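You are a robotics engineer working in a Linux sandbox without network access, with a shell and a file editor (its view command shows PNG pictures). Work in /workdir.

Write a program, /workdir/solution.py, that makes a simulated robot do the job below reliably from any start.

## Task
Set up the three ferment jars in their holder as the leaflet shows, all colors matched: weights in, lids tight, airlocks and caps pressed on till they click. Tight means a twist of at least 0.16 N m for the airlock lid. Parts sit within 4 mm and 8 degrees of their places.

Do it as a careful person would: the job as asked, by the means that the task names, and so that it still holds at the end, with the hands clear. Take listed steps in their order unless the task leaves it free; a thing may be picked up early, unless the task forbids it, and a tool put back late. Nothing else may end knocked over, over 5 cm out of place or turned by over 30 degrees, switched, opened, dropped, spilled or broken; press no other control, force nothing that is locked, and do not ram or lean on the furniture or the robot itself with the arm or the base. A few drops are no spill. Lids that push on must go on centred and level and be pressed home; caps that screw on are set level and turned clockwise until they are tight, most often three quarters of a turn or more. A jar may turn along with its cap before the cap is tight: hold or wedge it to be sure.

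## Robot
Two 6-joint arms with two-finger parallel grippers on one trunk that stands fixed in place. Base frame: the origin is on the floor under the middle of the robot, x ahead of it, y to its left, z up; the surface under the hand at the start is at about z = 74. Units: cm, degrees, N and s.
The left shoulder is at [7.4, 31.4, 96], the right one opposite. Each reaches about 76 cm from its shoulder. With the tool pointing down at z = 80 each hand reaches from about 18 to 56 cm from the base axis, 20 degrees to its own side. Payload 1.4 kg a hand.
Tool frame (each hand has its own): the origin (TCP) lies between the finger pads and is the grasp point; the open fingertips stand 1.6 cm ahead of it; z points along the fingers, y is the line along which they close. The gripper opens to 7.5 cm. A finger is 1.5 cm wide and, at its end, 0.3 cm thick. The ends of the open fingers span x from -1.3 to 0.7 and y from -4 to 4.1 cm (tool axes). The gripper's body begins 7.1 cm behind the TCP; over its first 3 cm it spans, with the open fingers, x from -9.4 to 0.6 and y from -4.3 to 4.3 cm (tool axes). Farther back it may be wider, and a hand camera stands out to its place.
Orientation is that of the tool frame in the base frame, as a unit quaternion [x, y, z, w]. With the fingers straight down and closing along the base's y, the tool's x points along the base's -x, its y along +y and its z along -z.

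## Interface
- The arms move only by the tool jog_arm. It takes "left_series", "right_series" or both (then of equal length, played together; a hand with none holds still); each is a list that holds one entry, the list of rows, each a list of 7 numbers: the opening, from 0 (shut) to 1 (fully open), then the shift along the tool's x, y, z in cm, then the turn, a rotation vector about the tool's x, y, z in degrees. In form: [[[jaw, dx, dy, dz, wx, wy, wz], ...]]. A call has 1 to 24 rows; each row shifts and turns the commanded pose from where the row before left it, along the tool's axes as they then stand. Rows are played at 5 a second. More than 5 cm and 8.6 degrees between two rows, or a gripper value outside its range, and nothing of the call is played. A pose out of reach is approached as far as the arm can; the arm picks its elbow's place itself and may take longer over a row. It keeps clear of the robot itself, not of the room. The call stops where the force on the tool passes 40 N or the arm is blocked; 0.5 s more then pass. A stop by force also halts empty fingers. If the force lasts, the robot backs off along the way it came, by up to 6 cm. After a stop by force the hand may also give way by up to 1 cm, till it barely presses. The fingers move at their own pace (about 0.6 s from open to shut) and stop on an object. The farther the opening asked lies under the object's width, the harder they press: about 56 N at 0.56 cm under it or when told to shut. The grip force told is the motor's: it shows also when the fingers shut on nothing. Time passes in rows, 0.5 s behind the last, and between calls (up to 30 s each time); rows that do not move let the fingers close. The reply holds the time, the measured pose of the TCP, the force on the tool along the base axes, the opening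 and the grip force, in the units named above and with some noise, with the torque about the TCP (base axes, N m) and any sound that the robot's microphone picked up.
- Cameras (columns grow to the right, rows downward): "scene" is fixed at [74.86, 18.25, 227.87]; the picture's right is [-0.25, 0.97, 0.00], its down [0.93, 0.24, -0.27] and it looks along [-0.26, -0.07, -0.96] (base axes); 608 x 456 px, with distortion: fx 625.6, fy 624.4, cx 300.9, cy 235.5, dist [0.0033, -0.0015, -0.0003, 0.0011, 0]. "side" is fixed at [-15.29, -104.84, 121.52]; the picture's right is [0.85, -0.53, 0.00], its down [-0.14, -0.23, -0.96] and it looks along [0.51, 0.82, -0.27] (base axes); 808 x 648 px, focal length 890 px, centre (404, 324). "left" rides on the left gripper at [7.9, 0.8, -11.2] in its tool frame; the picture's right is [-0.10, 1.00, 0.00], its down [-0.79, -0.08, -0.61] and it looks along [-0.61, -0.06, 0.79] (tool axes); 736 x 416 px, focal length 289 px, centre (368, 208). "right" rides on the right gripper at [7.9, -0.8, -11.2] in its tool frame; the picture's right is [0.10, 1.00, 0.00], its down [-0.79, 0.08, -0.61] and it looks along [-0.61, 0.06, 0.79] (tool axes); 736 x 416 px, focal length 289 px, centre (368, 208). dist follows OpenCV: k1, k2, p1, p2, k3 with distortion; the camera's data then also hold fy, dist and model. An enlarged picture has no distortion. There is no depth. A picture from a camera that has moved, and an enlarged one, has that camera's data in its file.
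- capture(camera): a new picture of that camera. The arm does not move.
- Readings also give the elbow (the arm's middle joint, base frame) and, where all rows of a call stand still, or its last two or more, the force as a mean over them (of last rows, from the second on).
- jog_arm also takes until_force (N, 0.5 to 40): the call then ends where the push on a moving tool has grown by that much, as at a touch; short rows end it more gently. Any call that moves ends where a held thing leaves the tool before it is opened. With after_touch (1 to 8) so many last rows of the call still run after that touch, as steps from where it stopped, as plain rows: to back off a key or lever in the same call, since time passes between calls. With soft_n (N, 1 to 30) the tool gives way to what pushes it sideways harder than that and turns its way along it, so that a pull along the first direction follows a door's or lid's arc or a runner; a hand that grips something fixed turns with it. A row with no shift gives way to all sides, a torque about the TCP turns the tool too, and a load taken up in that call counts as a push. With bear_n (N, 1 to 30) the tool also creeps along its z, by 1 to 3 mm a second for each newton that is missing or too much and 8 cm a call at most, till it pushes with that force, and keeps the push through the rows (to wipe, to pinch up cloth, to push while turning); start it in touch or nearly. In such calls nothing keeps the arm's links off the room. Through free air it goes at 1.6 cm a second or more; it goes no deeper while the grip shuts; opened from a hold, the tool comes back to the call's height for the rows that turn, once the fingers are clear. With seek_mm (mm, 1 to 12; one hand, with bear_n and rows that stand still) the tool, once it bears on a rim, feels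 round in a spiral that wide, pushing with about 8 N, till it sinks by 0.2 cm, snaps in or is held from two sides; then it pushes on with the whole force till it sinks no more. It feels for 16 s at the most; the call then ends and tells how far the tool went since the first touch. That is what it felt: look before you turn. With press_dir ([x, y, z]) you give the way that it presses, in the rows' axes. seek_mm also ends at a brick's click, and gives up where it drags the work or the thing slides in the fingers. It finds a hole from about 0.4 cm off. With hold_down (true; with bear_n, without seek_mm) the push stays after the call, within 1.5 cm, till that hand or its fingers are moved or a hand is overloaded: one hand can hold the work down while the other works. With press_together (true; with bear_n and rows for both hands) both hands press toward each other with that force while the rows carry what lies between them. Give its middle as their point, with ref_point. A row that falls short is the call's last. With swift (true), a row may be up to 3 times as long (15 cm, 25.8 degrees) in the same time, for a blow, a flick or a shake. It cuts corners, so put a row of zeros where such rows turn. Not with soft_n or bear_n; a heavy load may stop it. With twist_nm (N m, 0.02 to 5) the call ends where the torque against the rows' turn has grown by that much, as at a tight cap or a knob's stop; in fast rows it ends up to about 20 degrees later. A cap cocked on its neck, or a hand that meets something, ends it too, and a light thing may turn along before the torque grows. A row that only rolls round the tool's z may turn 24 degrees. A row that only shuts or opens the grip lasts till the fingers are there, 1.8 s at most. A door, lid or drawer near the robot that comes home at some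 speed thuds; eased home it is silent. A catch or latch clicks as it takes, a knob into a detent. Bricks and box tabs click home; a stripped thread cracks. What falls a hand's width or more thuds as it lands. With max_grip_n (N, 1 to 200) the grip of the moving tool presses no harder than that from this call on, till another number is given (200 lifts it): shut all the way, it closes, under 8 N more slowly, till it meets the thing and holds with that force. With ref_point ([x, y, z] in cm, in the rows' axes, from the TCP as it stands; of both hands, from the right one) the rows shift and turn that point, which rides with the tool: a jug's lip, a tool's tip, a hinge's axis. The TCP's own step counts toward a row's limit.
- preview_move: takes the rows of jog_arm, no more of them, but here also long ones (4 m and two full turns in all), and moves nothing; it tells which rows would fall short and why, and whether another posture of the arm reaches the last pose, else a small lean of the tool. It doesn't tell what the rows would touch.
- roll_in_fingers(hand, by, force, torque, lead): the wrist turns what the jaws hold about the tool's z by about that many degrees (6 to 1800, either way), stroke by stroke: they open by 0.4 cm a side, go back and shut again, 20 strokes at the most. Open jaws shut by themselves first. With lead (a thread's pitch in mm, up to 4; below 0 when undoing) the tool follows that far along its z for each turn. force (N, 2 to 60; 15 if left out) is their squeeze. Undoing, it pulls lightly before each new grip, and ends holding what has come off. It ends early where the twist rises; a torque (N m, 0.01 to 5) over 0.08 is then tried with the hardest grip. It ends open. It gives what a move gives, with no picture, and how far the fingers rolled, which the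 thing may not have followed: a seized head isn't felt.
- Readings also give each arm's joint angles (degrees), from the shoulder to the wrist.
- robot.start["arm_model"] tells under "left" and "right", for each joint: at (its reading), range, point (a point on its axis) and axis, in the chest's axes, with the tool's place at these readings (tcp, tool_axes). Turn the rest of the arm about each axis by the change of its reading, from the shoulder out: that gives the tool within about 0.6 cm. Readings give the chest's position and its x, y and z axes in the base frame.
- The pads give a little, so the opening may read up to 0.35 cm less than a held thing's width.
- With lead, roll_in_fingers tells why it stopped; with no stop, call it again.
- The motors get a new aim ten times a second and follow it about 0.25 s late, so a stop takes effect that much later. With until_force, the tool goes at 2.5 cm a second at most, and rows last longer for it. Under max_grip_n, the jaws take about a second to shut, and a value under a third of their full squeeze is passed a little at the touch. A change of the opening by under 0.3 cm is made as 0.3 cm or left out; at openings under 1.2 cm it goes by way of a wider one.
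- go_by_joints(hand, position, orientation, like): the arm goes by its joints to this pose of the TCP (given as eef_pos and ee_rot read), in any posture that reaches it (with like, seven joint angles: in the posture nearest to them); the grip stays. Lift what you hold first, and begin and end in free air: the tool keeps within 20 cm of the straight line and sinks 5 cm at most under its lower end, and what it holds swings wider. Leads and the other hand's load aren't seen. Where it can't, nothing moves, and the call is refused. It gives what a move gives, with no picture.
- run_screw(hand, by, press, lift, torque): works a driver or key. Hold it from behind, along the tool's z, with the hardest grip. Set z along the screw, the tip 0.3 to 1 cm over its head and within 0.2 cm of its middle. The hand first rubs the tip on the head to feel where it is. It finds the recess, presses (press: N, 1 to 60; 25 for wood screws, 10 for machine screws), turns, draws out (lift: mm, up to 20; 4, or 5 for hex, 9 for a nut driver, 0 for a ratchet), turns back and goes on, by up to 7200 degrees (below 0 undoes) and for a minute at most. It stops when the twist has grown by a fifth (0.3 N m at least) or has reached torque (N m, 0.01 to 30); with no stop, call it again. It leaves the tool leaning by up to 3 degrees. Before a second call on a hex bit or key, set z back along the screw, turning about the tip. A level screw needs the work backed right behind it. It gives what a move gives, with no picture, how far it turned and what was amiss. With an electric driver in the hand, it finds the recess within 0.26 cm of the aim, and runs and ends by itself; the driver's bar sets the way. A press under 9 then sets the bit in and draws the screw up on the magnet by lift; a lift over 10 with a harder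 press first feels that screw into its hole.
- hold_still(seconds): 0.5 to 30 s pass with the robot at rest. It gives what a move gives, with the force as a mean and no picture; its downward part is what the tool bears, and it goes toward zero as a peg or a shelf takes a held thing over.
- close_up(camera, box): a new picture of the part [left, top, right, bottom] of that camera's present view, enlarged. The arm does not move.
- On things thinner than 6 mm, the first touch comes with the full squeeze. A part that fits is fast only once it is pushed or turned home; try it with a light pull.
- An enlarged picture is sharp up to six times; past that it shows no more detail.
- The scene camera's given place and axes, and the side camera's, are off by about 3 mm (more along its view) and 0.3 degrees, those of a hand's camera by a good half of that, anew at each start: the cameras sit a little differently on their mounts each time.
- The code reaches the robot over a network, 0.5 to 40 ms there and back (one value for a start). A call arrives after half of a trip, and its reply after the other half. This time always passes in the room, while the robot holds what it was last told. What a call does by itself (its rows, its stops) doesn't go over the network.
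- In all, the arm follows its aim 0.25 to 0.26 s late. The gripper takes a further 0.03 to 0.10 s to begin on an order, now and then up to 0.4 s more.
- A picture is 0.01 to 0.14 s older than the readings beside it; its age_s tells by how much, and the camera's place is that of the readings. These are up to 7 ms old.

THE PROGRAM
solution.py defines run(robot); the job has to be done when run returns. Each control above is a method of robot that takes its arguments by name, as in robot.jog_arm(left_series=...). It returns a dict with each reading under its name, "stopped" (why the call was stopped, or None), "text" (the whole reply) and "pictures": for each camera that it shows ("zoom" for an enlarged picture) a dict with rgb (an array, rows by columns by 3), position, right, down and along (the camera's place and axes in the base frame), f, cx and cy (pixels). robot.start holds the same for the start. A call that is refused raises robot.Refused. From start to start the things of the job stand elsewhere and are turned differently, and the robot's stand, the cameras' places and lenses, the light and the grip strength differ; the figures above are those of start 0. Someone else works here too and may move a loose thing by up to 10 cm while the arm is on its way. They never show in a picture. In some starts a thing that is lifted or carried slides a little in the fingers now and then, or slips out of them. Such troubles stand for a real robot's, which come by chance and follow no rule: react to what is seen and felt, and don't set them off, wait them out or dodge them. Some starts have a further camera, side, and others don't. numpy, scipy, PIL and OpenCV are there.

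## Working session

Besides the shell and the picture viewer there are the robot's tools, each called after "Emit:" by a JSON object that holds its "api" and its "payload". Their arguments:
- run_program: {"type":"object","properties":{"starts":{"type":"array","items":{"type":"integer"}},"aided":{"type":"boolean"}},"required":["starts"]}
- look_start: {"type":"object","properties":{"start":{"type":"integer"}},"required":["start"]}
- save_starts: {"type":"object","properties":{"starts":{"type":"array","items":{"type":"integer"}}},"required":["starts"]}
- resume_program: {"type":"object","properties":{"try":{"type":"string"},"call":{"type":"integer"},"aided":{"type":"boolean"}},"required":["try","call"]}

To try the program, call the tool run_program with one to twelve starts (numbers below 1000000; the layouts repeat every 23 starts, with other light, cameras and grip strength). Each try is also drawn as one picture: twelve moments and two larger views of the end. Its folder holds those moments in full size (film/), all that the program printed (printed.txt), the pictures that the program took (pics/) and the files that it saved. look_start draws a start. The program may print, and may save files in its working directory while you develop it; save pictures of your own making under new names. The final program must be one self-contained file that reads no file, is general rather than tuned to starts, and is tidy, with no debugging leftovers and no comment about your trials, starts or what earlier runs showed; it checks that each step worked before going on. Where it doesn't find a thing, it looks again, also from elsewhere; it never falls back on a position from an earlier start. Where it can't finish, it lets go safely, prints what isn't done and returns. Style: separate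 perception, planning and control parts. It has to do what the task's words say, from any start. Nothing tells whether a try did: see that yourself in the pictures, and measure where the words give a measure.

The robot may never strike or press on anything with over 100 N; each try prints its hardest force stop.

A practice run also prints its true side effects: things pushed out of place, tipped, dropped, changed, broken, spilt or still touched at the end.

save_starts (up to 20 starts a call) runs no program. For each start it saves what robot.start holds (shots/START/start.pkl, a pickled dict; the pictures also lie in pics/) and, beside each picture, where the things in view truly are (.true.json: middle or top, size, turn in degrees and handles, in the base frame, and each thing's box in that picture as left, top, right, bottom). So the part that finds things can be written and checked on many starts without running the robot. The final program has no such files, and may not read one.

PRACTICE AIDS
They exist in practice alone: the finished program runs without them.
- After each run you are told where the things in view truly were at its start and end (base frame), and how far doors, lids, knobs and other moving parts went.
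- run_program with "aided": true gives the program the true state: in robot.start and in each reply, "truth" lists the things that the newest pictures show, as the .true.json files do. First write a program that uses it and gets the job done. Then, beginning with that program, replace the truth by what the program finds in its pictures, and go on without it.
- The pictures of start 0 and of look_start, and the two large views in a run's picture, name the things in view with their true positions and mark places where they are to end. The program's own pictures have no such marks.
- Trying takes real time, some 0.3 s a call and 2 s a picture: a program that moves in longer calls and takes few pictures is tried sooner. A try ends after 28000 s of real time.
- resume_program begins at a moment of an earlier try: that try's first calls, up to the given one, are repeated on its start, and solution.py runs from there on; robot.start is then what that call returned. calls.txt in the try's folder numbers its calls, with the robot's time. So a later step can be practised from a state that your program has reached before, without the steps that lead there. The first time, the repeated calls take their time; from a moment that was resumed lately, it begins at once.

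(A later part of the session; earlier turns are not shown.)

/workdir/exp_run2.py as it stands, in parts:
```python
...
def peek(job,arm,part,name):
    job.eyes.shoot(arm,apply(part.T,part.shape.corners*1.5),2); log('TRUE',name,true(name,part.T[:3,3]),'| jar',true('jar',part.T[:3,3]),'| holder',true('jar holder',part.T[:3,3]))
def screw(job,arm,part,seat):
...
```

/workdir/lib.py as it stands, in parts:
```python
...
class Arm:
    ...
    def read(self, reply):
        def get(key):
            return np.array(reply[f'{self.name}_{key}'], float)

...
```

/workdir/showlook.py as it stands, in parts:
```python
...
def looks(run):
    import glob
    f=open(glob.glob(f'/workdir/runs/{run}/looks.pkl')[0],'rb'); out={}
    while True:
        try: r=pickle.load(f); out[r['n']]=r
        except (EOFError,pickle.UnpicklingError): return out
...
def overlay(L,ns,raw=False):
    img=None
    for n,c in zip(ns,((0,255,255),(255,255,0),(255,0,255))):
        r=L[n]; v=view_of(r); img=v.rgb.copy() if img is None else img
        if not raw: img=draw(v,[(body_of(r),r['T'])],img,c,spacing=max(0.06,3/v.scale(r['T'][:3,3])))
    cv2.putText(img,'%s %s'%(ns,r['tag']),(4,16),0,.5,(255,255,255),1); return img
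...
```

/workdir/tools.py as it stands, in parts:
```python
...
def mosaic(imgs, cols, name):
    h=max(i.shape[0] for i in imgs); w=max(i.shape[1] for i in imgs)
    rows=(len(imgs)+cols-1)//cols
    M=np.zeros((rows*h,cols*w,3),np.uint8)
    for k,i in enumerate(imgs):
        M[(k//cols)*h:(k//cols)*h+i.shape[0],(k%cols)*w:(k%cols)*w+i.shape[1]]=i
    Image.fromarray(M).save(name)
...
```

View /workdir/runs/012_start23/film.png

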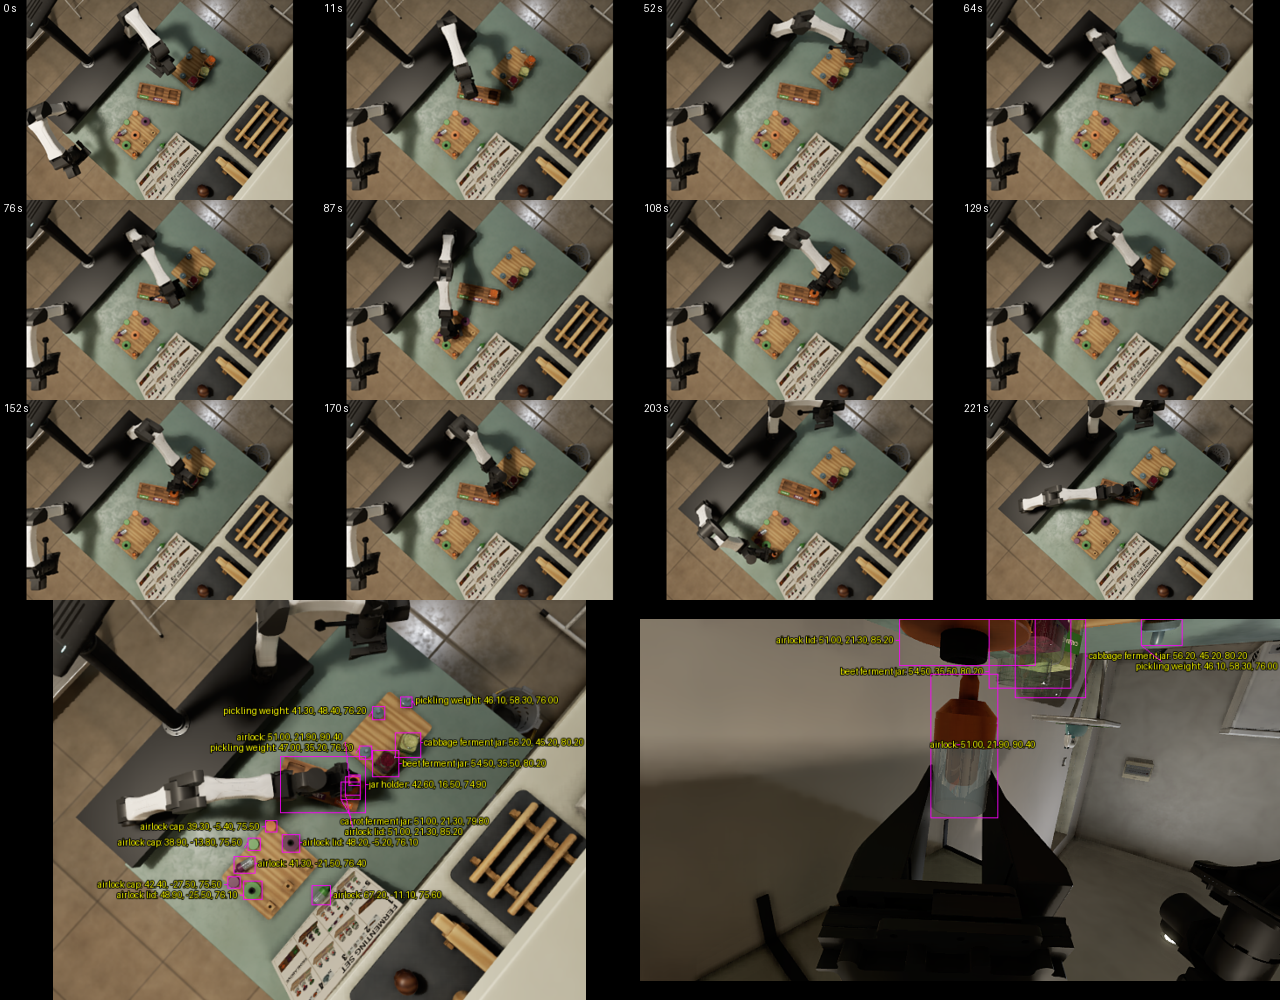

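```bash
cd /workdir && ls -la --time-style=full-iso runs/012_start*/ck_19.pkl runs/012_start*/dev.txt | cut -c30-; for s in 25 28; do echo == $s; ./L 012_start$s 0 9999 'look|set_open|settle|ODD.*torque|CHECK|stroke' | sed 's/| holder/|H/; s/yaw/y/g; s/tilt/t/g; s/ z \[7[0-9., ]*\]//g' | cut -c1-170; done
```

```text
891 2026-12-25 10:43:53.852501185 +0000 runs/012_start23/ck_19.pkl
840 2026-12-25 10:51:57.867459956 +0000 runs/012_start23/dev.txt
885 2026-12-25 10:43:55.887443345 +0000 runs/012_start24/ck_19.pkl
792 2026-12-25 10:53:04.031462237 +0000 runs/012_start24/dev.txt
004 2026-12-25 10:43:52.687443235 +0000 runs/012_start25/ck_19.pkl
675 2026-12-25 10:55:38.055467545 +0000 runs/012_start25/dev.txt
872 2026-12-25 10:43:52.627443233 +0000 runs/012_start28/ck_19.pkl
309 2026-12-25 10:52:12.447460459 +0000 runs/012_start28/dev.txt
== 25
[1 2s] ODD jog_arm {'head pan, t': [3.8, 54.5]}
[2 5s] ODD jog_arm {'head pan, t': [3.8, 54.5]}
[6 7s] ODD jog_arm {'head pan, t': [3.8, 54.5]}
[8 9s] ODD jog_arm {'head pan, t': [3.8, 54.5]}
[10 11s] ODD jog_arm {'head pan, t': [3.8, 54.5]}
[12 15s] ODD jog_arm {'head pan, t': [3.8, 54.5]}
[13 17s] ODD jog_arm {'head pan, t': [3.8, 54.5]}
[15 19s] ODD jog_arm {'head pan, t': [3.8, 54.5]}
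[17 21s] ODD jog_arm {'head pan, t': [3.8, 54.5]}
[19 24s] ODD jog_arm {'head pan, t': [3.8, 54.5]}
[19 24s] missing []
[19 24s] costs [np.float64(1.6314453362626278), np.float64(3.7920425141200114), np.float64(3.240701279111847)]
[19 24s] MOVE green jar left h 9.8 t 49 cost 0.8 None
[20 53s] ODD jog_arm {'head pan, t': [3.8, 54.5]}
[23 55s] ODD jog_arm {'head pan, t': [3.8, 54.5]}
[24 56s] ODD jog_arm {'head pan, t': [3.8, 54.5]}
[25 57s] ODD jog_arm {'head pan, t': [3.8, 54.5]}
[26 58s] ODD jog_arm {'head pan, t': [3.8, 54.5]}
[27 60s] ODD jog_arm {'head pan, t': [3.8, 54.5]}
[28 61s] ODD jog_arm {'head pan, t': [3.8, 54.5]}
[29 62s] ODD jog_arm {'head pan, t': [3.8, 54.5]}
[30 67s] ODD jog_arm {'head pan, t': [3.8, 54.5]}
[32 69s] ODD jog_arm {'head pan, t': [3.8, 54.5]}
[34 71s] ODD jog_arm {'head pan, t': [3.8, 54.5]}
[35 71s] ODD jog_arm {'head pan, t': [3.8, 54.5]}
[36 72s] ODD jog_arm {'head pan, t': [3.8, 54.5]}
[37 73s] ODD jog_arm {'head pan, t': [3.8, 54.5]}
[38 75s] ODD jog_arm {'head pan, t': [3.8, 54.5]}
[39 75s] ODD jog_arm {'head pan, t': [3.8, 54.5]}
[39 75s] lower h=-0.07 lateral [0.16 0.01] F [-0.2 0.9 3.2]
[40 76s] ODD jog_arm {'head pan, t': [3.8, 54.5]}
[41 78s] ODD jog_arm {'head pan, t': [3.8, 54.5]}
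[42 80s] ODD jog_arm {'head pan, t': [3.8, 54.5]}
[44 80s] AFTER [0.06 0.11 -0.04] 0.539575187259579
[44 80s] MOVE green lid right h 1.05 t 20 cost 0.1 None
[45 86s] ODD jog_arm {'head pan, t': [3.8, 54.5]}
[46 89s] ODD jog_arm {'head pan, t': [3.8, 54.5]}
[49 91s] ODD jog_arm {'head pan, t': [3.8, 54.5]}
[50 92s] ODD jog_arm {'head pan, t': [3.8, 54.5]}
[51 92s] ODD jog_arm {'head pan, t': [3.8, 54.5]}
[52 94s] ODD jog_arm {'head pan, t': [3.8, 54.5]}
[53 95s] ODD jog_arm {'head pan, t': [3.8, 54.5]}
[54 96s] ODD jog_arm {'head pan, t': [3.8, 54.5]}
[55 97s] ODD jog_arm {'head pan, t': [3.8, 54.5]}
[56 102s] ODD jog_arm {'head pan, t': [3.8, 54.5]}
[59 105s] ODD jog_arm {'head pan, t': [3.8, 54.5]}
[61 106s] ODD jog_arm {'head pan, t': [3.8, 54.5]}
[62 107s] ODD jog_arm {'head pan, t': [3.8, 54.5]}
[63 108s] ODD jog_arm {'head pan, t': [3.8, 54.5]}
[64 109s] ODD jog_arm {'head pan, t': [3.8, 54.5]}
[64 109s] lower h=0.70 lateral [0.36 0.17] F [-0.1 0.3 4.7]
[65 109s] TRUE airlock lid [42.1, 5.0, 86.1] y 114.0 t 9 z [84.4, 87.9] | jar [41.7, 4.8, 79.8] y -77.0 t 0 |H [51.2, 5.8, 74.9] y 14.0 t 0
[66 110s] ODD jog_arm {'head pan, t': [3.8, 54.5]}
[67 115s] ODD jog_arm {'head pan, t': [3.8, 54.5]}
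[67 115s] turn 80 h 0.43 tq [-0.1 -0.08 0.06] F [-5.2 -4. 3.] w 5.72 aim [-0.45 1.42 1.41 0.62 -1.07 0.33]
[68 115s] TRUE airlock lid [41.8, 4.7, 85.9] y 35.0 t 3 z [84.4, 87.4] | jar [41.7, 4.7, 79.8] y -76.0 t 0 |H [51.2, 5.8, 74.9] y 14.0 t 0
[69 116s] ODD jog_arm {'head pan, t': [3.8, 54.5]}
[70 117s] ODD jog_arm {'head pan, t': [3.8, 54.5]}
[71 123s] ODD jog_arm {'head pan, t': [3.8, 54.5]}
[72 124s] ODD jog_arm {'head pan, t': [3.8, 54.5]}
[73 127s] ODD jog_arm {'head pan, t': [3.8, 54.5]}
[74 128s] ODD jog_arm {'head pan, t': [3.8, 54.5]}
[75 136s] ODD jog_arm {'head pan, t': [3.8, 54.5]}
[76 138s] ODD jog_arm {'head pan, t': [3.8, 54.5]}
[76 138s] turn 270 h 0.43 tq [-0.07 0.03 0.08] F [-4.3 -6.4 2.9] w 5.64 aim [0.17 2.24 0.16 1.09 -1.29 0.48]
[77 138s] TRUE airlock lid [41.6, 4.7, 85.6] y -153.0 t 0 z [84.3, 86.9] | jar [41.6, 4.7, 79.8] y -78.0 t 0 |H [51.2, 5.8, 74.9] y 14.0 t 0 z [74.0, 75.8
[78 139s] ODD jog_arm {'head pan, t': [3.8, 54.5]}
[79 140s] ODD jog_arm {'head pan, t': [3.8, 54.5]}
[80 146s] ODD jog_arm {'head pan, t': [3.8, 54.5]}
[81 147s] ODD jog_arm {'head pan, t': [3.8, 54.5]}
[82 148s] ODD jog_arm {'head pan, t': [3.8, 54.5]}
[83 149s] ODD jog_arm {'head pan, t': [3.8, 54.5]}
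[84 150s] ODD jog_arm {'head pan, t': [3.8, 54.5]}
[85 152s] ODD jog_arm {'head pan, t': [3.8, 54.5]}
[86 153s] ODD jog_arm {'head pan, t': [3.8, 54.5]}
[87 162s] ODD jog_arm {'head pan, t': [3.8, 54.5]}
[88 164s] ODD jog_arm {'head pan, t': [3.8, 54.5]}
[88 164s] turn 464 h 0.18 tq [-0.09 0.04 0.07] F [-3.7 -4.1 4.1] w 5.59 aim [0.06 2.1 0.61 0.65 -1.61 0.65]
[89 164s] TRUE airlock lid [41.5, 4.7, 85.4] y 13.0 t 0 z [84.1, 86.7] | jar [41.6, 4.7, 79.8] y -78.0 t 0 |H [51.2, 5.8, 74.9] y 14.0 t 0
[90 165s] ODD jog_arm {'head pan, t': [3.8, 54.5]}
[91 166s] ODD jog_arm {'head pan, t': [3.8, 54.5]}
[92 172s] ODD jog_arm {'head pan, t': [3.8, 54.5]}
[93 173s] ODD jog_arm {'head pan, t': [3.8, 54.5]}
[94 174s] ODD jog_arm {'head pan, t': [3.8, 54.5]}
[95 176s] ODD jog_arm {'head pan, t': [3.8, 54.5]}
[96 177s] ODD jog_arm {'head pan, t': [3.8, 54.5]}
[97 184s] ODD jog_arm {'head pan, t': [3.8, 54.5]}
[98 186s] STOP the right arm was stopped (stopped in row 3 (right hand): the torque grew by the amount asked; the commanded pose is now the measured one)
[98 186s] turn 616 h 0.01 tq [0.12 -0.01 -0.03] F [-0.8 -2.3 2.3] w 5.38 aim [0.45 0.83 0.14 -1.38 -0.79 0.08]
[99 186s] TRUE airlock lid [41.7, 4.7, 85.2] y -137.0 t 0 z [83.9, 86.5] | jar [41.7, 4.7, 79.8] y -75.0 t 0 |H [51.2, 5.8, 74.9] y 14.0 t 0 z [74.0, 75.8
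[100 187s] ODD jog_arm {'head pan, t': [3.8, 54.5]}
[101 188s] ODD jog_arm {'head pan, t': [3.8, 54.5]}
[102 189s] ODD jog_arm {'head pan, t': [3.8, 54.5]}
[102 189s] tighten 1.5 got 1.9 tq [0.13 0.05 -0.02] F [1. 0.9 4.1] w 5.12
[103 190s] ODD jog_arm {'head pan, t': [3.8, 54.5]}
[103 190s] tighten 3.0 got 3.2 tq [0.19 -0.01 -0.01] F [-0.9 -2.4 2.2] w 5.10
[104 190s] ODD jog_arm {'head pan, t': [3.8, 54.5]}
[104 190s] tighten 4.5 got 4.9 tq [0.17 -0.03 0.05] F [-1.4 -3.3 2.4] w 5.10
[105 190s] TRUE airlock lid [41.5, 4.7, 85.2] y -137.0 t 0 z [83.9, 86.5] | jar [41.5, 4.7, 79.8] y -76.0 t 0 |H [51.2, 5.8, 74.9] y 14.0 t 0 z [74.0, 75.
[106 191s] ODD jog_arm {'head pan, t': [3.8, 54.5]}
[106 191s] tighten 6.0 got 6.0 tq [0.14 -0.01 0.11] F [-0.9 -1.6 3.1] w 5.07
[107 192s] ODD jog_arm {'head pan, t': [3.8, 54.5]}
[107 192s] tighten 7.5 got 7.7 tq [0.18 0.06 0.19] F [-0.3 -2.5 2.2] w 5.02
[108 193s] ODD jog_arm {'head pan, t': [3.8, 54.5]}
[108 193s] tighten 9.0 got 9.0 tq [0.14 0.03 0.14] F [-0.4 -3. 1.3] w 4.99
[109 193s] TRUE airlock lid [41.5, 4.7, 85.2] y -138.0 t 0 z [83.9, 86.5] | jar [41.5, 4.6, 79.8] y -77.0 t 0 |H [51.2, 5.8, 74.9] y 14.0 t 0 z [74.0, 75.
[110 193s] ODD jog_arm {'head pan, t': [3.8, 54.5]}
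[110 193s] tighten 10.5 got 10.0 tq [0.21 -0.15 0.24] F [-2. -3.8 1.9] w 4.99
[111 194s] ODD jog_arm {'head pan, t': [3.8, 54.5]}
[111 194s] tighten 12.0 got 11.5 tq [0.1 0.03 0.24] F [0.7 0. 2.3] w 4.97
[112 195s] ODD jog_arm {'head pan, t': [3.8, 54.5]}
[112 195s] tighten 13.5 got 12.9 tq [0.23 -0.02 0.26] F [1.5 0.5 2.] w 4.97
[113 195s] TRUE airlock lid [41.6, 4.8, 85.2] y -141.0 t 0 z [83.9, 86.5] | jar [41.6, 4.7, 79.8] y -79.0 t 0 |H [51.2, 5.8, 74.9] y 13.0 t 0 z [74.0, 75.
[114 196s] ODD jog_arm {'head pan, t': [3.8, 54.5]}
[114 196s] tighten 15.0 got 14.2 tq [0.16 0.01 0.29] F [0.1 -1.4 1.7] w 4.97
[115 196s] ODD jog_arm {'head pan, t': [3.8, 54.5]}
[115 196s] tighten 16.5 got 15.9 tq [0.27 -0.12 0.31] F [-3.4 -4.9 1.6] w 4.97
[116 197s] ODD jog_arm {'head pan, t': [3.8, 54.5]}
[116 197s] tighten 18.0 got 17.3 tq [0.2 -0.05 0.33] F [-2.3 -3. 1.5] w 4.97
[117 197s] TRUE airlock lid [41.5, 4.7, 85.2] y -145.0 t 0 z [83.9, 86.5] | jar [41.6, 4.7, 79.8] y -79.0 t 0 |H [51.2, 5.7, 74.9] y 13.0 t 0 z [74.0, 75.
[118 198s] ODD jog_arm {'head pan, t': [3.8, 54.5]}
[118 198s] tighten 19.5 got 18.9 tq [0.18 -0.05 0.31] F [-0.4 -2.7 1.1] w 4.97
[119 199s] ODD jog_arm {'head pan, t': [3.8, 54.5]}
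[119 199s] tighten 21.0 got 20.5 tq [0.3 -0.13 0.33] F [-3.5 -4.2 0.5] w 4.97
[120 200s] ODD jog_arm {'head pan, t': [3.8, 54.5]}
[120 200s] tighten 22.5 got 21.4 tq [0.28 -0.16 0.39] F [-0.8 -3.2 2.2] w 4.97
[121 200s] TRUE airlock lid [41.5, 4.7, 85.2] y -149.0 t 0 z [83.9, 86.5] | jar [41.5, 4.7, 79.8] y -80.0 t 0 |H [51.1, 5.6, 74.9] y 13.0 t 0 z [74.0, 75.
[122 200s] TRUE airlock lid [41.5, 4.7, 85.2] y -149.0 t 0 z [83.9, 86.5] | jar [41.5, 4.7, 79.8] y -80.0 t 0 |H [51.1, 5.6, 74.9] y 13.0 t 0 z [74.0, 75.
[123 200s] ODD jog_arm {'head pan, t': [3.8, 54.5]}
[124 201s] ODD jog_arm {'head pan, t': [3.8, 54.5]}
[125 202s] ODD jog_arm {'head pan, t': [3.8, 54.5]}
[126 204s] ODD jog_arm {'head pan, t': [3.8, 54.5]}
[128 204s] AFTER [0.07 0.06 -0.18] 1.909304453785354
[128 204s] MOVE green airlock right h 5.6 t -45.0 cost 0.8 None
[129 210s] ODD jog_arm {'head pan, t': [3.8, 54.5]}
[132 212s] ODD jog_arm {'head pan, t': [3.8, 54.5]}
[133 213s] ODD jog_arm {'head pan, t': [3.8, 54.5]}
[134 213s] ODD jog_arm {'head pan, t': [3.8, 54.5]}
[135 215s] ODD jog_arm {'head pan, t': [3.8, 54.5]}
[136 215s] ODD jog_arm {'head pan, t': [3.8, 54.5]}
[137 216s] ODD jog_arm {'head pan, t': [3.8, 54.5]}
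[138 218s] ODD jog_arm {'head pan, t': [3.8, 54.5]}
[139 219s] ODD jog_arm {'head pan, t': [3.8, 54.5]}
[140 220s] ODD jog_arm {'head pan, t': [3.8, 54.5]}
[141 225s] ODD jog_arm {'head pan, t': [3.8, 54.5]}
[144 227s] ODD jog_arm {'head pan, t': [3.8, 54.5]}
[146 228s] ODD jog_arm {'head pan, t': [3.8, 54.5]}
[147 229s] ODD jog_arm {'head pan, t': [3.8, 54.5]}
[148 230s] ODD jog_arm {'head pan, t': [3.8, 54.5]}
[149 230s] ODD jog_arm {'head pan, t': [3.8, 54.5]}
[150 231s] ODD jog_arm {'head pan, t': [3.8, 54.5]}
[151 233s] ODD jog_arm {'head pan, t': [3.8, 54.5]}
[152 234s] ODD jog_arm {'head pan, t': [3.8, 54.5]}
[152 234s] lower h=0.57 lateral [0.05 -0.07] F [0.2 1.4 3.7]
[153 234s] TRUE airlock [41.6, 4.6, 88.9] y -164.0 t 1 z [85.4, 92.5] | jar [41.5, 4.7, 79.8] y -79.0 t 0 |H [51.1, 5.6, 74.9] y 13.0 t 0
[154 235s] ODD jog_arm {'head pan, t': [3.8, 54.5]}
[154 235s] press 4 h [0.09 -0.21 0.42] F [-2.4 -2.2 4.4] w 3.07
[155 235s] TRUE airlock [41.6, 4.6, 88.9] y -163.0 t 0 z [85.4, 92.4] | jar [41.5, 4.7, 79.8] y -79.0 t 0 |H [51.1, 5.6, 74.9] y 13.0 t 0
[156 236s] ODD jog_arm {'head pan, t': [3.8, 54.5]}
[156 236s] press 7 h [0.05 -0.17 0.3] F [-0.6 2.2 9.3] w 3.07
[157 236s] TRUE airlock [41.6, 4.6, 88.9] y -163.0 t 0 z [85.4, 92.4] | jar [41.5, 4.7, 79.8] y -79.0 t 0 |H [51.1, 5.6, 74.9] y 13.0 t 0
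[158 237s] ODD jog_arm {'head pan, t': [3.8, 54.5]}
[158 237s] press 10 h [0.01 -0.24 0.17] F [-2.1 -2.2 10.7] w 3.07
[159 237s] TRUE airlock [41.6, 4.6, 88.9] y -163.0 t 1 z [85.4, 92.4] | jar [41.6, 4.7, 79.8] y -79.0 t 0 |H [51.1, 5.6, 74.9] y 13.0 t 0
[160 238s] ODD jog_arm {'head pan, t': [3.8, 54.5]}
[160 238s] press 13 h [0.01 -0.18 0.12] F [-0.8 4. 14.9] w 3.07
[161 238s] TRUE airlock [41.5, 4.6, 88.9] y -163.0 t 1 z [85.4, 92.4] | jar [41.6, 4.6, 79.8] y -79.0 t 0 |H [51.1, 5.6, 74.9] y 13.0 t 0
[162 240s] ODD jog_arm {'head pan, t': [3.8, 54.5], 'heard': 'snap'}
[162 240s] press 16 h [-0.02 -0.21 -0.07] F [0.2 2.3 15.9] w 3.07
[163 240s] TRUE airlock [41.5, 4.7, 88.8] y -163.0 t 1 z [85.3, 92.3] | jar [41.6, 4.6, 79.8] y -79.0 t 0 |H [51.1, 5.6, 74.9] y 13.0 t 0
[164 241s] ODD jog_arm {'head pan, t': [3.8, 54.5]}
[164 241s] press 20 h [-0.02 -0.22 -0.22] F [0.5 -1.1 19.] w 3.07
[165 241s] TRUE airlock [41.5, 4.7, 88.8] y -164.0 t 1 z [85.3, 92.3] | jar [41.6, 4.6, 79.8] y -79.0 t 0 |H [51.1, 5.6, 74.9] y 13.0 t 0
[166 242s] ODD jog_arm {'head pan, t': [3.8, 54.5]}
[166 242s] press 24 h [-0.03 -0.33 -0.5] F [-1.7 1.1 24.2] w 3.04
[167 242s] TRUE airlock [41.5, 4.7, 88.8] y -164.0 t 1 z [85.3, 92.3] | jar [41.6, 4.6, 79.8] y -79.0 t 0 |H [51.1, 5.6, 74.9] y 13.0 t 0
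[168 243s] ODD jog_arm {'head pan, t': [3.8, 54.5]}
[168 243s] press 28 h [0.02 -0.44 -1.07] F [-1.2 2.9 27.6] w 3.04
[169 243s] TRUE airlock [41.5, 4.6, 88.8] y -164.0 t 1 z [85.3, 92.3] | jar [41.6, 4.6, 79.8] y -79.0 t 0 |H [51.1, 5.6, 74.9] y 13.0 t 0
[170 245s] ODD jog_arm {'head pan, t': [3.8, 54.5]}
[171 246s] ODD jog_arm {'head pan, t': [3.8, 54.5]}
[172 247s] ODD jog_arm {'head pan, t': [3.8, 54.5]}
[174 247s] AFTER [-0.01 0.09 -0.15] 1.4442326702143224
[174 247s] MOVE green cap right h 1.0 t 25 cost 0.1 None
[175 254s] ODD jog_arm {'head pan, t': [3.8, 54.5]}
[178 256s] ODD jog_arm {'head pan, t': [3.8, 54.5]}
[179 257s] ODD jog_arm {'head pan, t': [3.8, 54.5]}
[180 258s] ODD jog_arm {'head pan, t': [3.8, 54.5]}
[181 259s] ODD jog_arm {'head pan, t': [3.8, 54.5]}
[182 260s] ODD jog_arm {'head pan, t': [3.8, 54.5]}
[183 262s] ODD jog_arm {'head pan, t': [3.8, 54.5]}
[184 262s] ODD jog_arm {'head pan, t': [3.8, 54.5]}
[185 264s] ODD jog_arm {'head pan, t': [3.8, 54.5]}
[186 268s] ODD jog_arm {'head pan, t': [3.8, 54.5]}
[189 270s] ODD jog_arm {'head pan, t': [3.8, 54.5]}
[191 271s] ODD jog_arm {'head pan, t': [3.8, 54.5]}
[192 272s] ODD jog_arm {'head pan, t': [3.8, 54.5]}
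[193 273s] ODD jog_arm {'head pan, t': [3.8, 54.5]}
[194 274s] ODD jog_arm {'head pan, t': [3.8, 54.5]}
[195 274s] ODD jog_arm {'head pan, t': [3.8, 54.5]}
[196 276s] ODD jog_arm {'head pan, t': [3.8, 54.5]}
[197 277s] ODD jog_arm {'head pan, t': [3.8, 54.5]}
[197 277s] lower h=1.04 lateral [0.2 0.24] F [-1. 0.5 2.]
[198 278s] ODD jog_arm {'head pan, t': [3.8, 54.5]}
[200 279s] ODD jog_arm {'head pan, t': [3.8, 54.5]}
[201 280s] ODD jog_arm {'head pan, t': [3.8, 54.5]}
[202 280s] ODD jog_arm {'head pan, t': [3.8, 54.5]}
[203 281s] ODD jog_arm {'head pan, t': [3.8, 54.5]}
[204 282s] ODD jog_arm {'head pan, t': [3.8, 54.5]}
[205 284s] ODD jog_arm {'head pan, t': [3.8, 54.5]}
[206 284s] ODD jog_arm {'head pan, t': [3.8, 54.5]}
[206 284s] lower h=0.64 lateral [0.17 0.52] F [2.1 0.5 5.9]
[207 284s] TRUE airlock cap [42.0, 5.0, 92.7] y 61.0 t 14 z [91.4, 93.9] | jar [41.6, 4.7, 79.8] y -79.0 t 0 |H [51.2, 5.6, 74.9] y 13.0 t 0 z [74.0, 75.8
[208 286s] ODD jog_arm {'head pan, t': [3.8, 54.5]}
[208 286s] press 4 h [0.26 0.58 0.53] F [-0.9 -2.1 5.9] w 3.77
[209 286s] TRUE airlock cap [41.9, 4.9, 92.6] y 61.0 t 14 z [91.4, 93.9] | jar [41.6, 4.6, 79.8] y -79.0 t 0 |H [51.2, 5.6, 74.9] y 13.0 t 0 z [74.0, 75.8
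[210 287s] ODD jog_arm {'head pan, t': [3.8, 54.5]}
[210 287s] press 7 h [0.22 0.58 0.45] F [0. -1.2 8.6] w 3.77
[211 287s] TRUE airlock cap [41.9, 4.9, 92.6] y 61.0 t 14 z [91.3, 93.9] | jar [41.6, 4.6, 79.8] y -79.0 t 0 |H [51.2, 5.6, 74.9] y 13.0 t 0 z [74.0, 75.8
[212 288s] ODD jog_arm {'head pan, t': [3.8, 54.5]}
[212 288s] press 10 h [0.21 0.58 0.33] F [-2.6 -2.2 12.2] w 3.77
[213 288s] TRUE airlock cap [42.0, 5.0, 92.6] y 61.0 t 15 z [91.3, 93.9] | jar [41.6, 4.6, 79.8] y -79.0 t 0 |H [51.2, 5.6, 74.9] y 13.0 t 0 z [74.0, 75.8
[214 289s] ODD jog_arm {'head pan, t': [3.8, 54.5]}
[214 289s] press 13 h [0.2 0.6 0.15] F [-1.6 -1.7 16.1] w 3.77
[215 289s] TRUE airlock cap [42.0, 5.0, 92.6] y 61.0 t 18 z [91.2, 94.0] | jar [41.6, 4.7, 79.8] y -79.0 t 0 |H [51.2, 5.6, 74.9] y 13.0 t 0 z [74.0, 75.8
[216 290s] ODD jog_arm {'head pan, t': [3.8, 54.5]}
[216 290s] press 16 h [0.13 0.55 -0.14] F [-1.8 0.2 18.8] w 3.77
[217 290s] TRUE airlock cap [42.0, 5.0, 92.5] y 61.0 t 23 z [90.9, 94.1] | jar [41.6, 4.7, 79.8] y -79.0 t 0 |H [51.2, 5.6, 74.9] y 13.0 t 0 z [74.0, 75.8
[218 292s] ODD jog_arm {'head pan, t': [3.8, 54.5]}
[218 292s] press 20 h [0.03 0.36 -0.61] F [-3.1 -2. 22.4] w 3.77
[219 292s] TRUE airlock cap [42.0, 5.0, 92.5] y 60.0 t 23 z [90.9, 94.1] | jar [41.6, 4.7, 79.8] y -79.0 t 0 |H [51.2, 5.6, 74.9] y 13.0 t 0 z [74.0, 75.8
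[220 293s] ODD jog_arm {'head pan, t': [3.8, 54.5]}
[220 293s] press 24 h [-0. 0.34 -1.16] F [-1.4 -1.3 28.1] w 3.77
[221 293s] TRUE airlock cap [42.0, 5.1, 92.5] y 60.0 t 23 z [90.9, 94.1] | jar [41.6, 4.7, 79.8] y -79.0 t 0 |H [51.2, 5.6, 74.9] y 13.0 t 0 z [74.0, 75.8
[222 294s] ODD jog_arm {'stopped': 'stopped in row 3 (right hand): the arm was blocked; the commanded pose is now the measured one', 'head pan, t': [3.8, 54.5], 'stops so
[222 294s] TROUBLE the right arm was stopped (stopped in row 3 (right hand): the arm was blocked; the commanded pose is now the measured one)
== 28
[19 24s] missing []
[19 24s] costs [np.float64(2.9407308807850563), np.float64(2.306022867909189), np.float64(2.7574994086815807)]
[19 24s] MOVE purple jar left h 9.8 t 42 cost 0.2 None
[39 72s] lower h=-0.14 lateral [0.16 -0.07] F [-0.1 -0.5 3.9]
[44 76s] AFTER [0.18 -0.02 -0.04] 0.3624355467191539
[44 76s] MOVE purple lid left h 1.05 t 25 cost 0.4 None
[66 102s] lower h=0.45 lateral [-0.07 -0.03] F [-3. -0.1 4.3]
[67 102s] TRUE airlock lid [48.3, 19.1, 85.8] y 11.0 t 0 z [84.5, 87.1] | jar [48.3, 19.1, 79.8] y -180.0 t 0 |H [47.0, 19.0, 74.9] y -90.0 t 0 z [74.0, 7
[69 105s] turn 25 h 0.41 tq [-0.05 -0.1 0.11] F [-2.8 -0.9 2.7] w 5.63 aim [0.13 2.02 0.56 -0.72 1.41 -0.34]
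[70 105s] TRUE airlock lid [48.4, 19.1, 85.8] y -14.0 t 1 z [84.5, 87.1] | jar [48.3, 19.1, 79.8] y 180.0 t 0 |H [47.0, 19.0, 74.9] y -90.0 t 0 z [74.0, 7
[80 128s] turn 220 h 0.21 tq [-0.06 -0.15 0.08] F [-5.3 1.6 3.3] w 5.74 aim [0.18 1.83 0.22 -0.41 1.35 -0.34]
[81 128s] TRUE airlock lid [48.3, 19.1, 85.6] y 151.0 t 0 z [84.3, 86.9] | jar [48.3, 19.1, 79.8] y 180.0 t 0 |H [47.0, 19.0, 74.9] y -90.0 t 0 z [74.0, 7
[90 153s] turn 415 h 0.00 tq [-0.06 -0.18 0.06] F [-5.4 0.4 2.8] w 5.71 aim [0.11 1.65 0.39 -0.64 1.48 -0.11]
[91 153s] TRUE airlock lid [48.3, 19.1, 85.4] y -43.0 t 0 z [84.0, 86.7] | jar [48.3, 19.1, 79.8] y 179.0 t 0 |H [47.0, 19.0, 74.9] y -90.0 t 0 z [74.0, 7
[98 172s] STOP the left arm was stopped (stopped in row 20 (left hand): the torque grew by the amount asked; the commanded pose is now the measured one)
[98 172s] turn 525 h -0.15 tq [0.13 -0.1 -0.1] F [2.1 -0.6 1.2] w 5.74 aim [-0.1 0.66 0.96 2.92 -0.28 0.85]
[99 172s] TRUE airlock lid [48.4, 18.9, 85.2] y -153.0 t 0 z [83.9, 86.6] | jar [48.3, 18.9, 79.8] y -180.0 t 0 |H [47.0, 19.0, 74.9] y -90.0 t 0 z [74.0,
[102 174s] tighten 1.5 got 0.7 tq [-0.11 -0.01 0.19] F [-4.6 0.3 1.9] w 5.67
[103 175s] tighten 3.0 got 1.9 tq [-0.1 -0.04 0.11] F [-5.4 -0.2 3.] w 5.67
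[104 176s] tighten 4.5 got 3.5 tq [0. 0.02 0.23] F [-4. 0.2 2.3] w 5.67
[105 176s] TRUE airlock lid [48.4, 19.0, 85.3] y -157.0 t 1 z [83.9, 86.6] | jar [48.3, 19.0, 79.8] y 178.0 t 1 |H [47.0, 19.0, 74.9] y -90.0 t 0 z [74.0,
[106 177s] tighten 6.0 got 4.5 tq [-0.15 -0.03 0.21] F [-4.6 0.8 2.4] w 5.67
[107 177s] tighten 7.5 got 6.1 tq [-0.07 -0.05 0.24] F [-5.1 -0.4 2.6] w 5.67
[108 178s] tighten 9.0 got 7.5 tq [-0.01 -0.01 0.31] F [-4. 0.2 2.4] w 5.67
[109 178s] TRUE airlock lid [48.4, 19.0, 85.2] y -161.0 t 1 z [83.9, 86.6] | jar [48.3, 19.0, 79.8] y 177.0 t 1 |H [47.1, 19.0, 74.9] y -90.0 t 0 z [74.0,
[110 179s] tighten 10.5 got 8.8 tq [-0.07 0.01 0.29] F [-5.8 -0.5 2.4] w 5.67
[111 180s] tighten 12.0 got 10.2 tq [-0.12 -0.02 0.25] F [-4.7 -0.5 1.5] w 5.67
[112 180s] tighten 13.5 got 11.7 tq [-0.16 0.03 0.36] F [-1.9 0.3 2.2] w 5.67
[113 180s] TRUE airlock lid [48.4, 19.0, 85.2] y -165.0 t 1 z [83.9, 86.6] | jar [48.4, 19.0, 79.8] y 177.0 t 1 |H [47.1, 19.0, 74.9] y -90.0 t 0 z [74.0,
[114 181s] tighten 15.0 got 13.6 tq [-0.09 0.01 0.27] F [-1.2 -0.2 3.1] w 5.67
[115 182s] tighten 16.5 got 14.6 tq [-0.08 -0.03 0.27] F [-5.7 -0.6 2.3] w 5.67
[116 183s] tighten 18.0 got 16.0 tq [-0.1 -0.02 0.31] F [-4.6 0.2 2.3] w 5.67
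[117 183s] TRUE airlock lid [48.5, 19.0, 85.2] y -169.0 t 1 z [83.9, 86.6] | jar [48.4, 19.0, 79.8] y 177.0 t 1 |H [47.1, 19.0, 74.9] y -90.0 t 0 z [74.0,
[118 184s] tighten 19.5 got 17.5 tq [-0.13 -0.05 0.35] F [-7.1 0.2 2.4] w 5.67
[119 184s] tighten 21.0 got 18.9 tq [-0.1 -0.03 0.3] F [-4.7 -0.7 1.1] w 5.67
[120 185s] tighten 22.5 got 20.5 tq [-0.08 -0.02 0.33] F [-5.8 -1.2 0.8] w 5.67
[121 185s] TRUE airlock lid [48.5, 19.0, 85.2] y -173.0 t 1 z [83.9, 86.6] | jar [48.5, 19.0, 79.8] y 176.0 t 0 |H [47.2, 19.1, 74.9] y -91.0 t 0 z [74.0,
[122 185s] TRUE airlock lid [48.5, 19.0, 85.2] y -173.0 t 1 z [83.9, 86.6] | jar [48.5, 19.0, 79.8] y 176.0 t 0 |H [47.2, 19.1, 74.9] y -91.0 t 0 z [74.0,
[128 190s] AFTER [0.28 -0.03 -0.01] 0.7818809326604352
[128 190s] MOVE purple airlock right h 4.4 t 60.0 cost 1.3 None
[154 226s] lower h=0.08 lateral [0.03 0.25] F [-1.3 -0.2 3.2]
[155 226s] TRUE airlock [48.7, 19.1, 89.0] y 179.0 t 3 z [85.4, 92.6] | jar [48.6, 19.0, 79.8] y 179.0 t 0 |H [47.3, 19.1, 74.9] y -91.0 t 0 z [74.0, 75.8
[156 228s] press 4 h [0.07 0.4 -0.03] F [-2.1 -2. 6.7] w 3.08
[157 228s] TRUE airlock [48.8, 19.2, 89.0] y 179.0 t 3 z [85.4, 92.6] | jar [48.6, 19.1, 79.8] y 179.0 t 1 |H [47.3, 19.1, 74.9] y -91.0 t 0 z [74.0, 75.8
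[158 229s] press 7 h [0.13 0.37 -0.15] F [-0.7 -0.7 7.6] w 3.08
[159 229s] TRUE airlock [48.8, 19.3, 89.0] y 179.0 t 2 z [85.4, 92.6] | jar [48.6, 19.1, 79.8] y 179.0 t 1 |H [47.3, 19.1, 74.9] y -91.0 t 0 z [74.0, 75.8
[160 231s] ODD jog_arm {'stopped': 'stopped in row 3 (right hand): the arm was blocked; the commanded pose is now the measured one', 'stops so far': 1, 'stopped in row 3 
[160 231s] TROUBLE the right arm was stopped (stopped in row 3 (right hand): the arm was blocked; the commanded pose is now the measured one)
```

```bash
cd /workdir && python3 - <<'E'
s=open('devkit.py').read()
i=s.index("            odd={"); j=s.index("            if odd")
s=s[:i]+"            odd={x:str(r[x])[:70] for x in ('stopped','heard') if r.get(x)}\n"+s[j:]
open('devkit.py','w').write(s)
E
sed -i 's/grep -v "joints allow"/grep -Ev "joints allow|head pan"/' L
./L 012_start25 186 206 'ODD'; echo; ./L 012_start23 135 149 'ODD'; echo;  ./L 012_start24 40 75 'ODD|set_op' | sed 's/| holder/|H/; s/yaw/y/g; s/tilt/t/g; s/ z \[7[0-9., ]*\]//g'
```

```text
[187 268s] look 38 watch holder score 0.67 len 172 surp 2.3 [0.1 -0.07 0.05] [0.2 -0. 0.]
[187 268s] look 39 watch jar tray score 0.66 len 43 surp 3.1 [0.14 0.24 0.18] [0.2 -0.1 0.1]
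[188 268s] look 40 measure_held cap score 0.68 len 15 surp 0.2 [-0.02 -0.02 0.11] [0.1 0.3 -0.]
[188 268s] look 41 line_up airlock score 0.49 len 8 surp 2.5 [0.1 0.08 0.11] [-1. 1. -0.]
[190 270s] look 42 measure_held cap score 0.71 len 15 surp 0.0 [-0.01 -0.02 0.01] [0. 0.1 -0.]
[190 270s] look 43 line_up airlock score 0.59 len 5 surp 4.5 [0.23 -0.21 -0.04] [0.5 0.1 0.]
[195 274s] settle False [-0.01 0.2 -0.21] [-0.2 0.4 0.2]
[197 277s] lower h=1.04 lateral [0.2 0.24] F [-1. 0.5 2.]
[199 278s] look 44 measure_held cap score 0.71 len 17 surp 3.2 [0.01 0.01 -0.01] [-2.1 2.5 0.]
[199 278s] look 45 line_up airlock score 0.81 len 4 surp 3.5 [0.21 -0.18 0.01] [0.2 0.2 0.]
[204 282s] settle False [0.12 0.2 0.44] [0.6 0.3 0.5]
[206 284s] lower h=0.64 lateral [0.17 0.52] F [2.1 0.5 5.9]

[135 202s] set_opening 0.0 -> 3.11 grip 32.0
[140 209s] look 21 measure_held airlock score 0.59 len 18 surp 0.8 [-0.08 -0.18 0.09] [0.6 -0.8 0.]
[140 209s] look 22 line_up lid score 0.50 len 12 surp 15.2 [0.47 -0.25 0.18] [-0. -0.4 0.]
[142 211s] look 23 measure_held airlock score 0.60 len 19 surp 0.2 [-0.01 -0.02 0.01] [0.4 -0.2 0.]
[142 211s] look 24 line_up lid score 0.20 len 27 surp 9.7 [0.37 -0.25 0.11] [-0.1 0.1 -0.]
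[147 215s] settle False [-0.15 -0.1 -0.37] [0. -0.1 -0.1]
[149 217s] lower h=1.01 lateral [0.28 0.38] F [-2.5 -1.9 3.7]

[42 76s] look 10 watch holder score 0.76 len 60 surp 0.4 [-0.03 0.04 -0.02] [-0.1 -0.1 0.]
[42 76s] look 11 watch parts tray score 0.67 len 58 surp 2.7 [0.06 0.04 0.04] [-0.2 -0.2 0.1]
[43 76s] look 12 inspect jar score 0.53 len 59 surp 0.6 [0.17 -0.08 -0.16] [0.1 -0.1 0.]
[43 76s] AFTER [0.17 -0.07 -0.16] 0.2462052770430244
[43 76s] CHECKPOINT lid
[43 76s] MOVE purple lid left h 1.05 t 35 cost 0.2 None
[45 80s] look 13 watch parts tray score 0.69 len 38 surp 2.9 [-0.01 -0.25 0.04] [-0.2 -0.1 -0.1]
[46 80s] look 14 inspect lid score 0.37 len 43 surp 1.1 [0.21 -0.18 -0.17] [1.7 -1. 0.1]
[47 82s] settle True [-0.02 0.09 -0.09] [0.1 0.3 -0.3]
[49 84s] settle True [-0.02 0.01 -0.13] [0.1 -0.5 -0.2]
[54 91s] look 15 watch holder score 0.59 len 110 surp 1.5 [0.11 -0.01 -0.02] [-0.2 -0.2 0.3]
[55 91s] look 16 measure_held lid score 0.26 len 27 surp 1.3 [0.15 -0.22 0.2] [0.1 0.4 0.]
[55 91s] look 17 measure_held lid score 0.29 len 27 surp 0.5 [0.28 -0.43 0.09] [-0.8 -0.3 -0.]
[55 91s] look 18 line_up jar score 0.44 len 24 surp 0.9 [0.02 -0.07 -0.06] [-0.1 -0.2 -0.5]
[57 94s] look 19 measure_held lid score 0.28 len 28 surp 0.4 [0.08 0.02 0.01] [-0.3 0.2 0.]
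[57 94s] look 20 measure_held lid score 0.25 len 28 surp 0.2 [0.09 -0.04 -0.01] [-0.4 0.1 0.]
[57 94s] look 21 line_up jar score 0.41 len 16 surp 1.2 [0. -0. -0.11] [-0.1 -0.2 -0.4]
[62 99s] settle False [0.04 0.09 0.03] [-0. 0.3 0.3]
[64 101s] lower h=0.92 lateral [0.59 -0.47] F [-0.6 1.6 3.5]
[65 101s] TRUE airlock lid [47.8, 16.8, 86.6] y 131.0 t 1 z [85.2, 87.9] | jar [47.5, 16.6, 79.8] y -34.0 t 0 |H [46.8, 15.6, 74.9] y -35.0 t 0 z [74.0, 7
[66 102s] stroke 140.0 59.99999999999999
[67 106s] turn 59 h 1.05 tq [0.09 0.12 0.03] F [-4.7 -0.8 5.] w 5.71 aim [-0.12 1.89 0.07 -1.46 3.05 -1.07]
[68 106s] TRUE airlock lid [46.5, 15.6, 86.6] y 71.0 t 2 z [85.1, 88.0] | jar [47.4, 16.6, 79.8] y -35.0 t 0 |H [46.8, 15.7, 74.9] y -35.0 t 0 z [74.0, 75
[74 117s] settle True [-0.03 -0.01 -0.05] [-0.4 0.2 0.1]
```

```bash
cd /workdir && cat > showlook2.py <<'E'
from showlook import *
ims=[]
for a in sys.argv[1:]:
    run,ns=a.split(':'); L=looks(run); ims.append(overlay(L,[int(x) for x in ns.rstrip('r').split('+')],ns.endswith('r')))
mosaic(ims,2,'/workdir/tmp/a.png')
E
python3 showlook2.py 012_start25:42+43 012_start25:44+45 012_start23:21+22 012_start23:23+24 012_start24:20+21 012_start24:20r
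```

```text
(no output)
```

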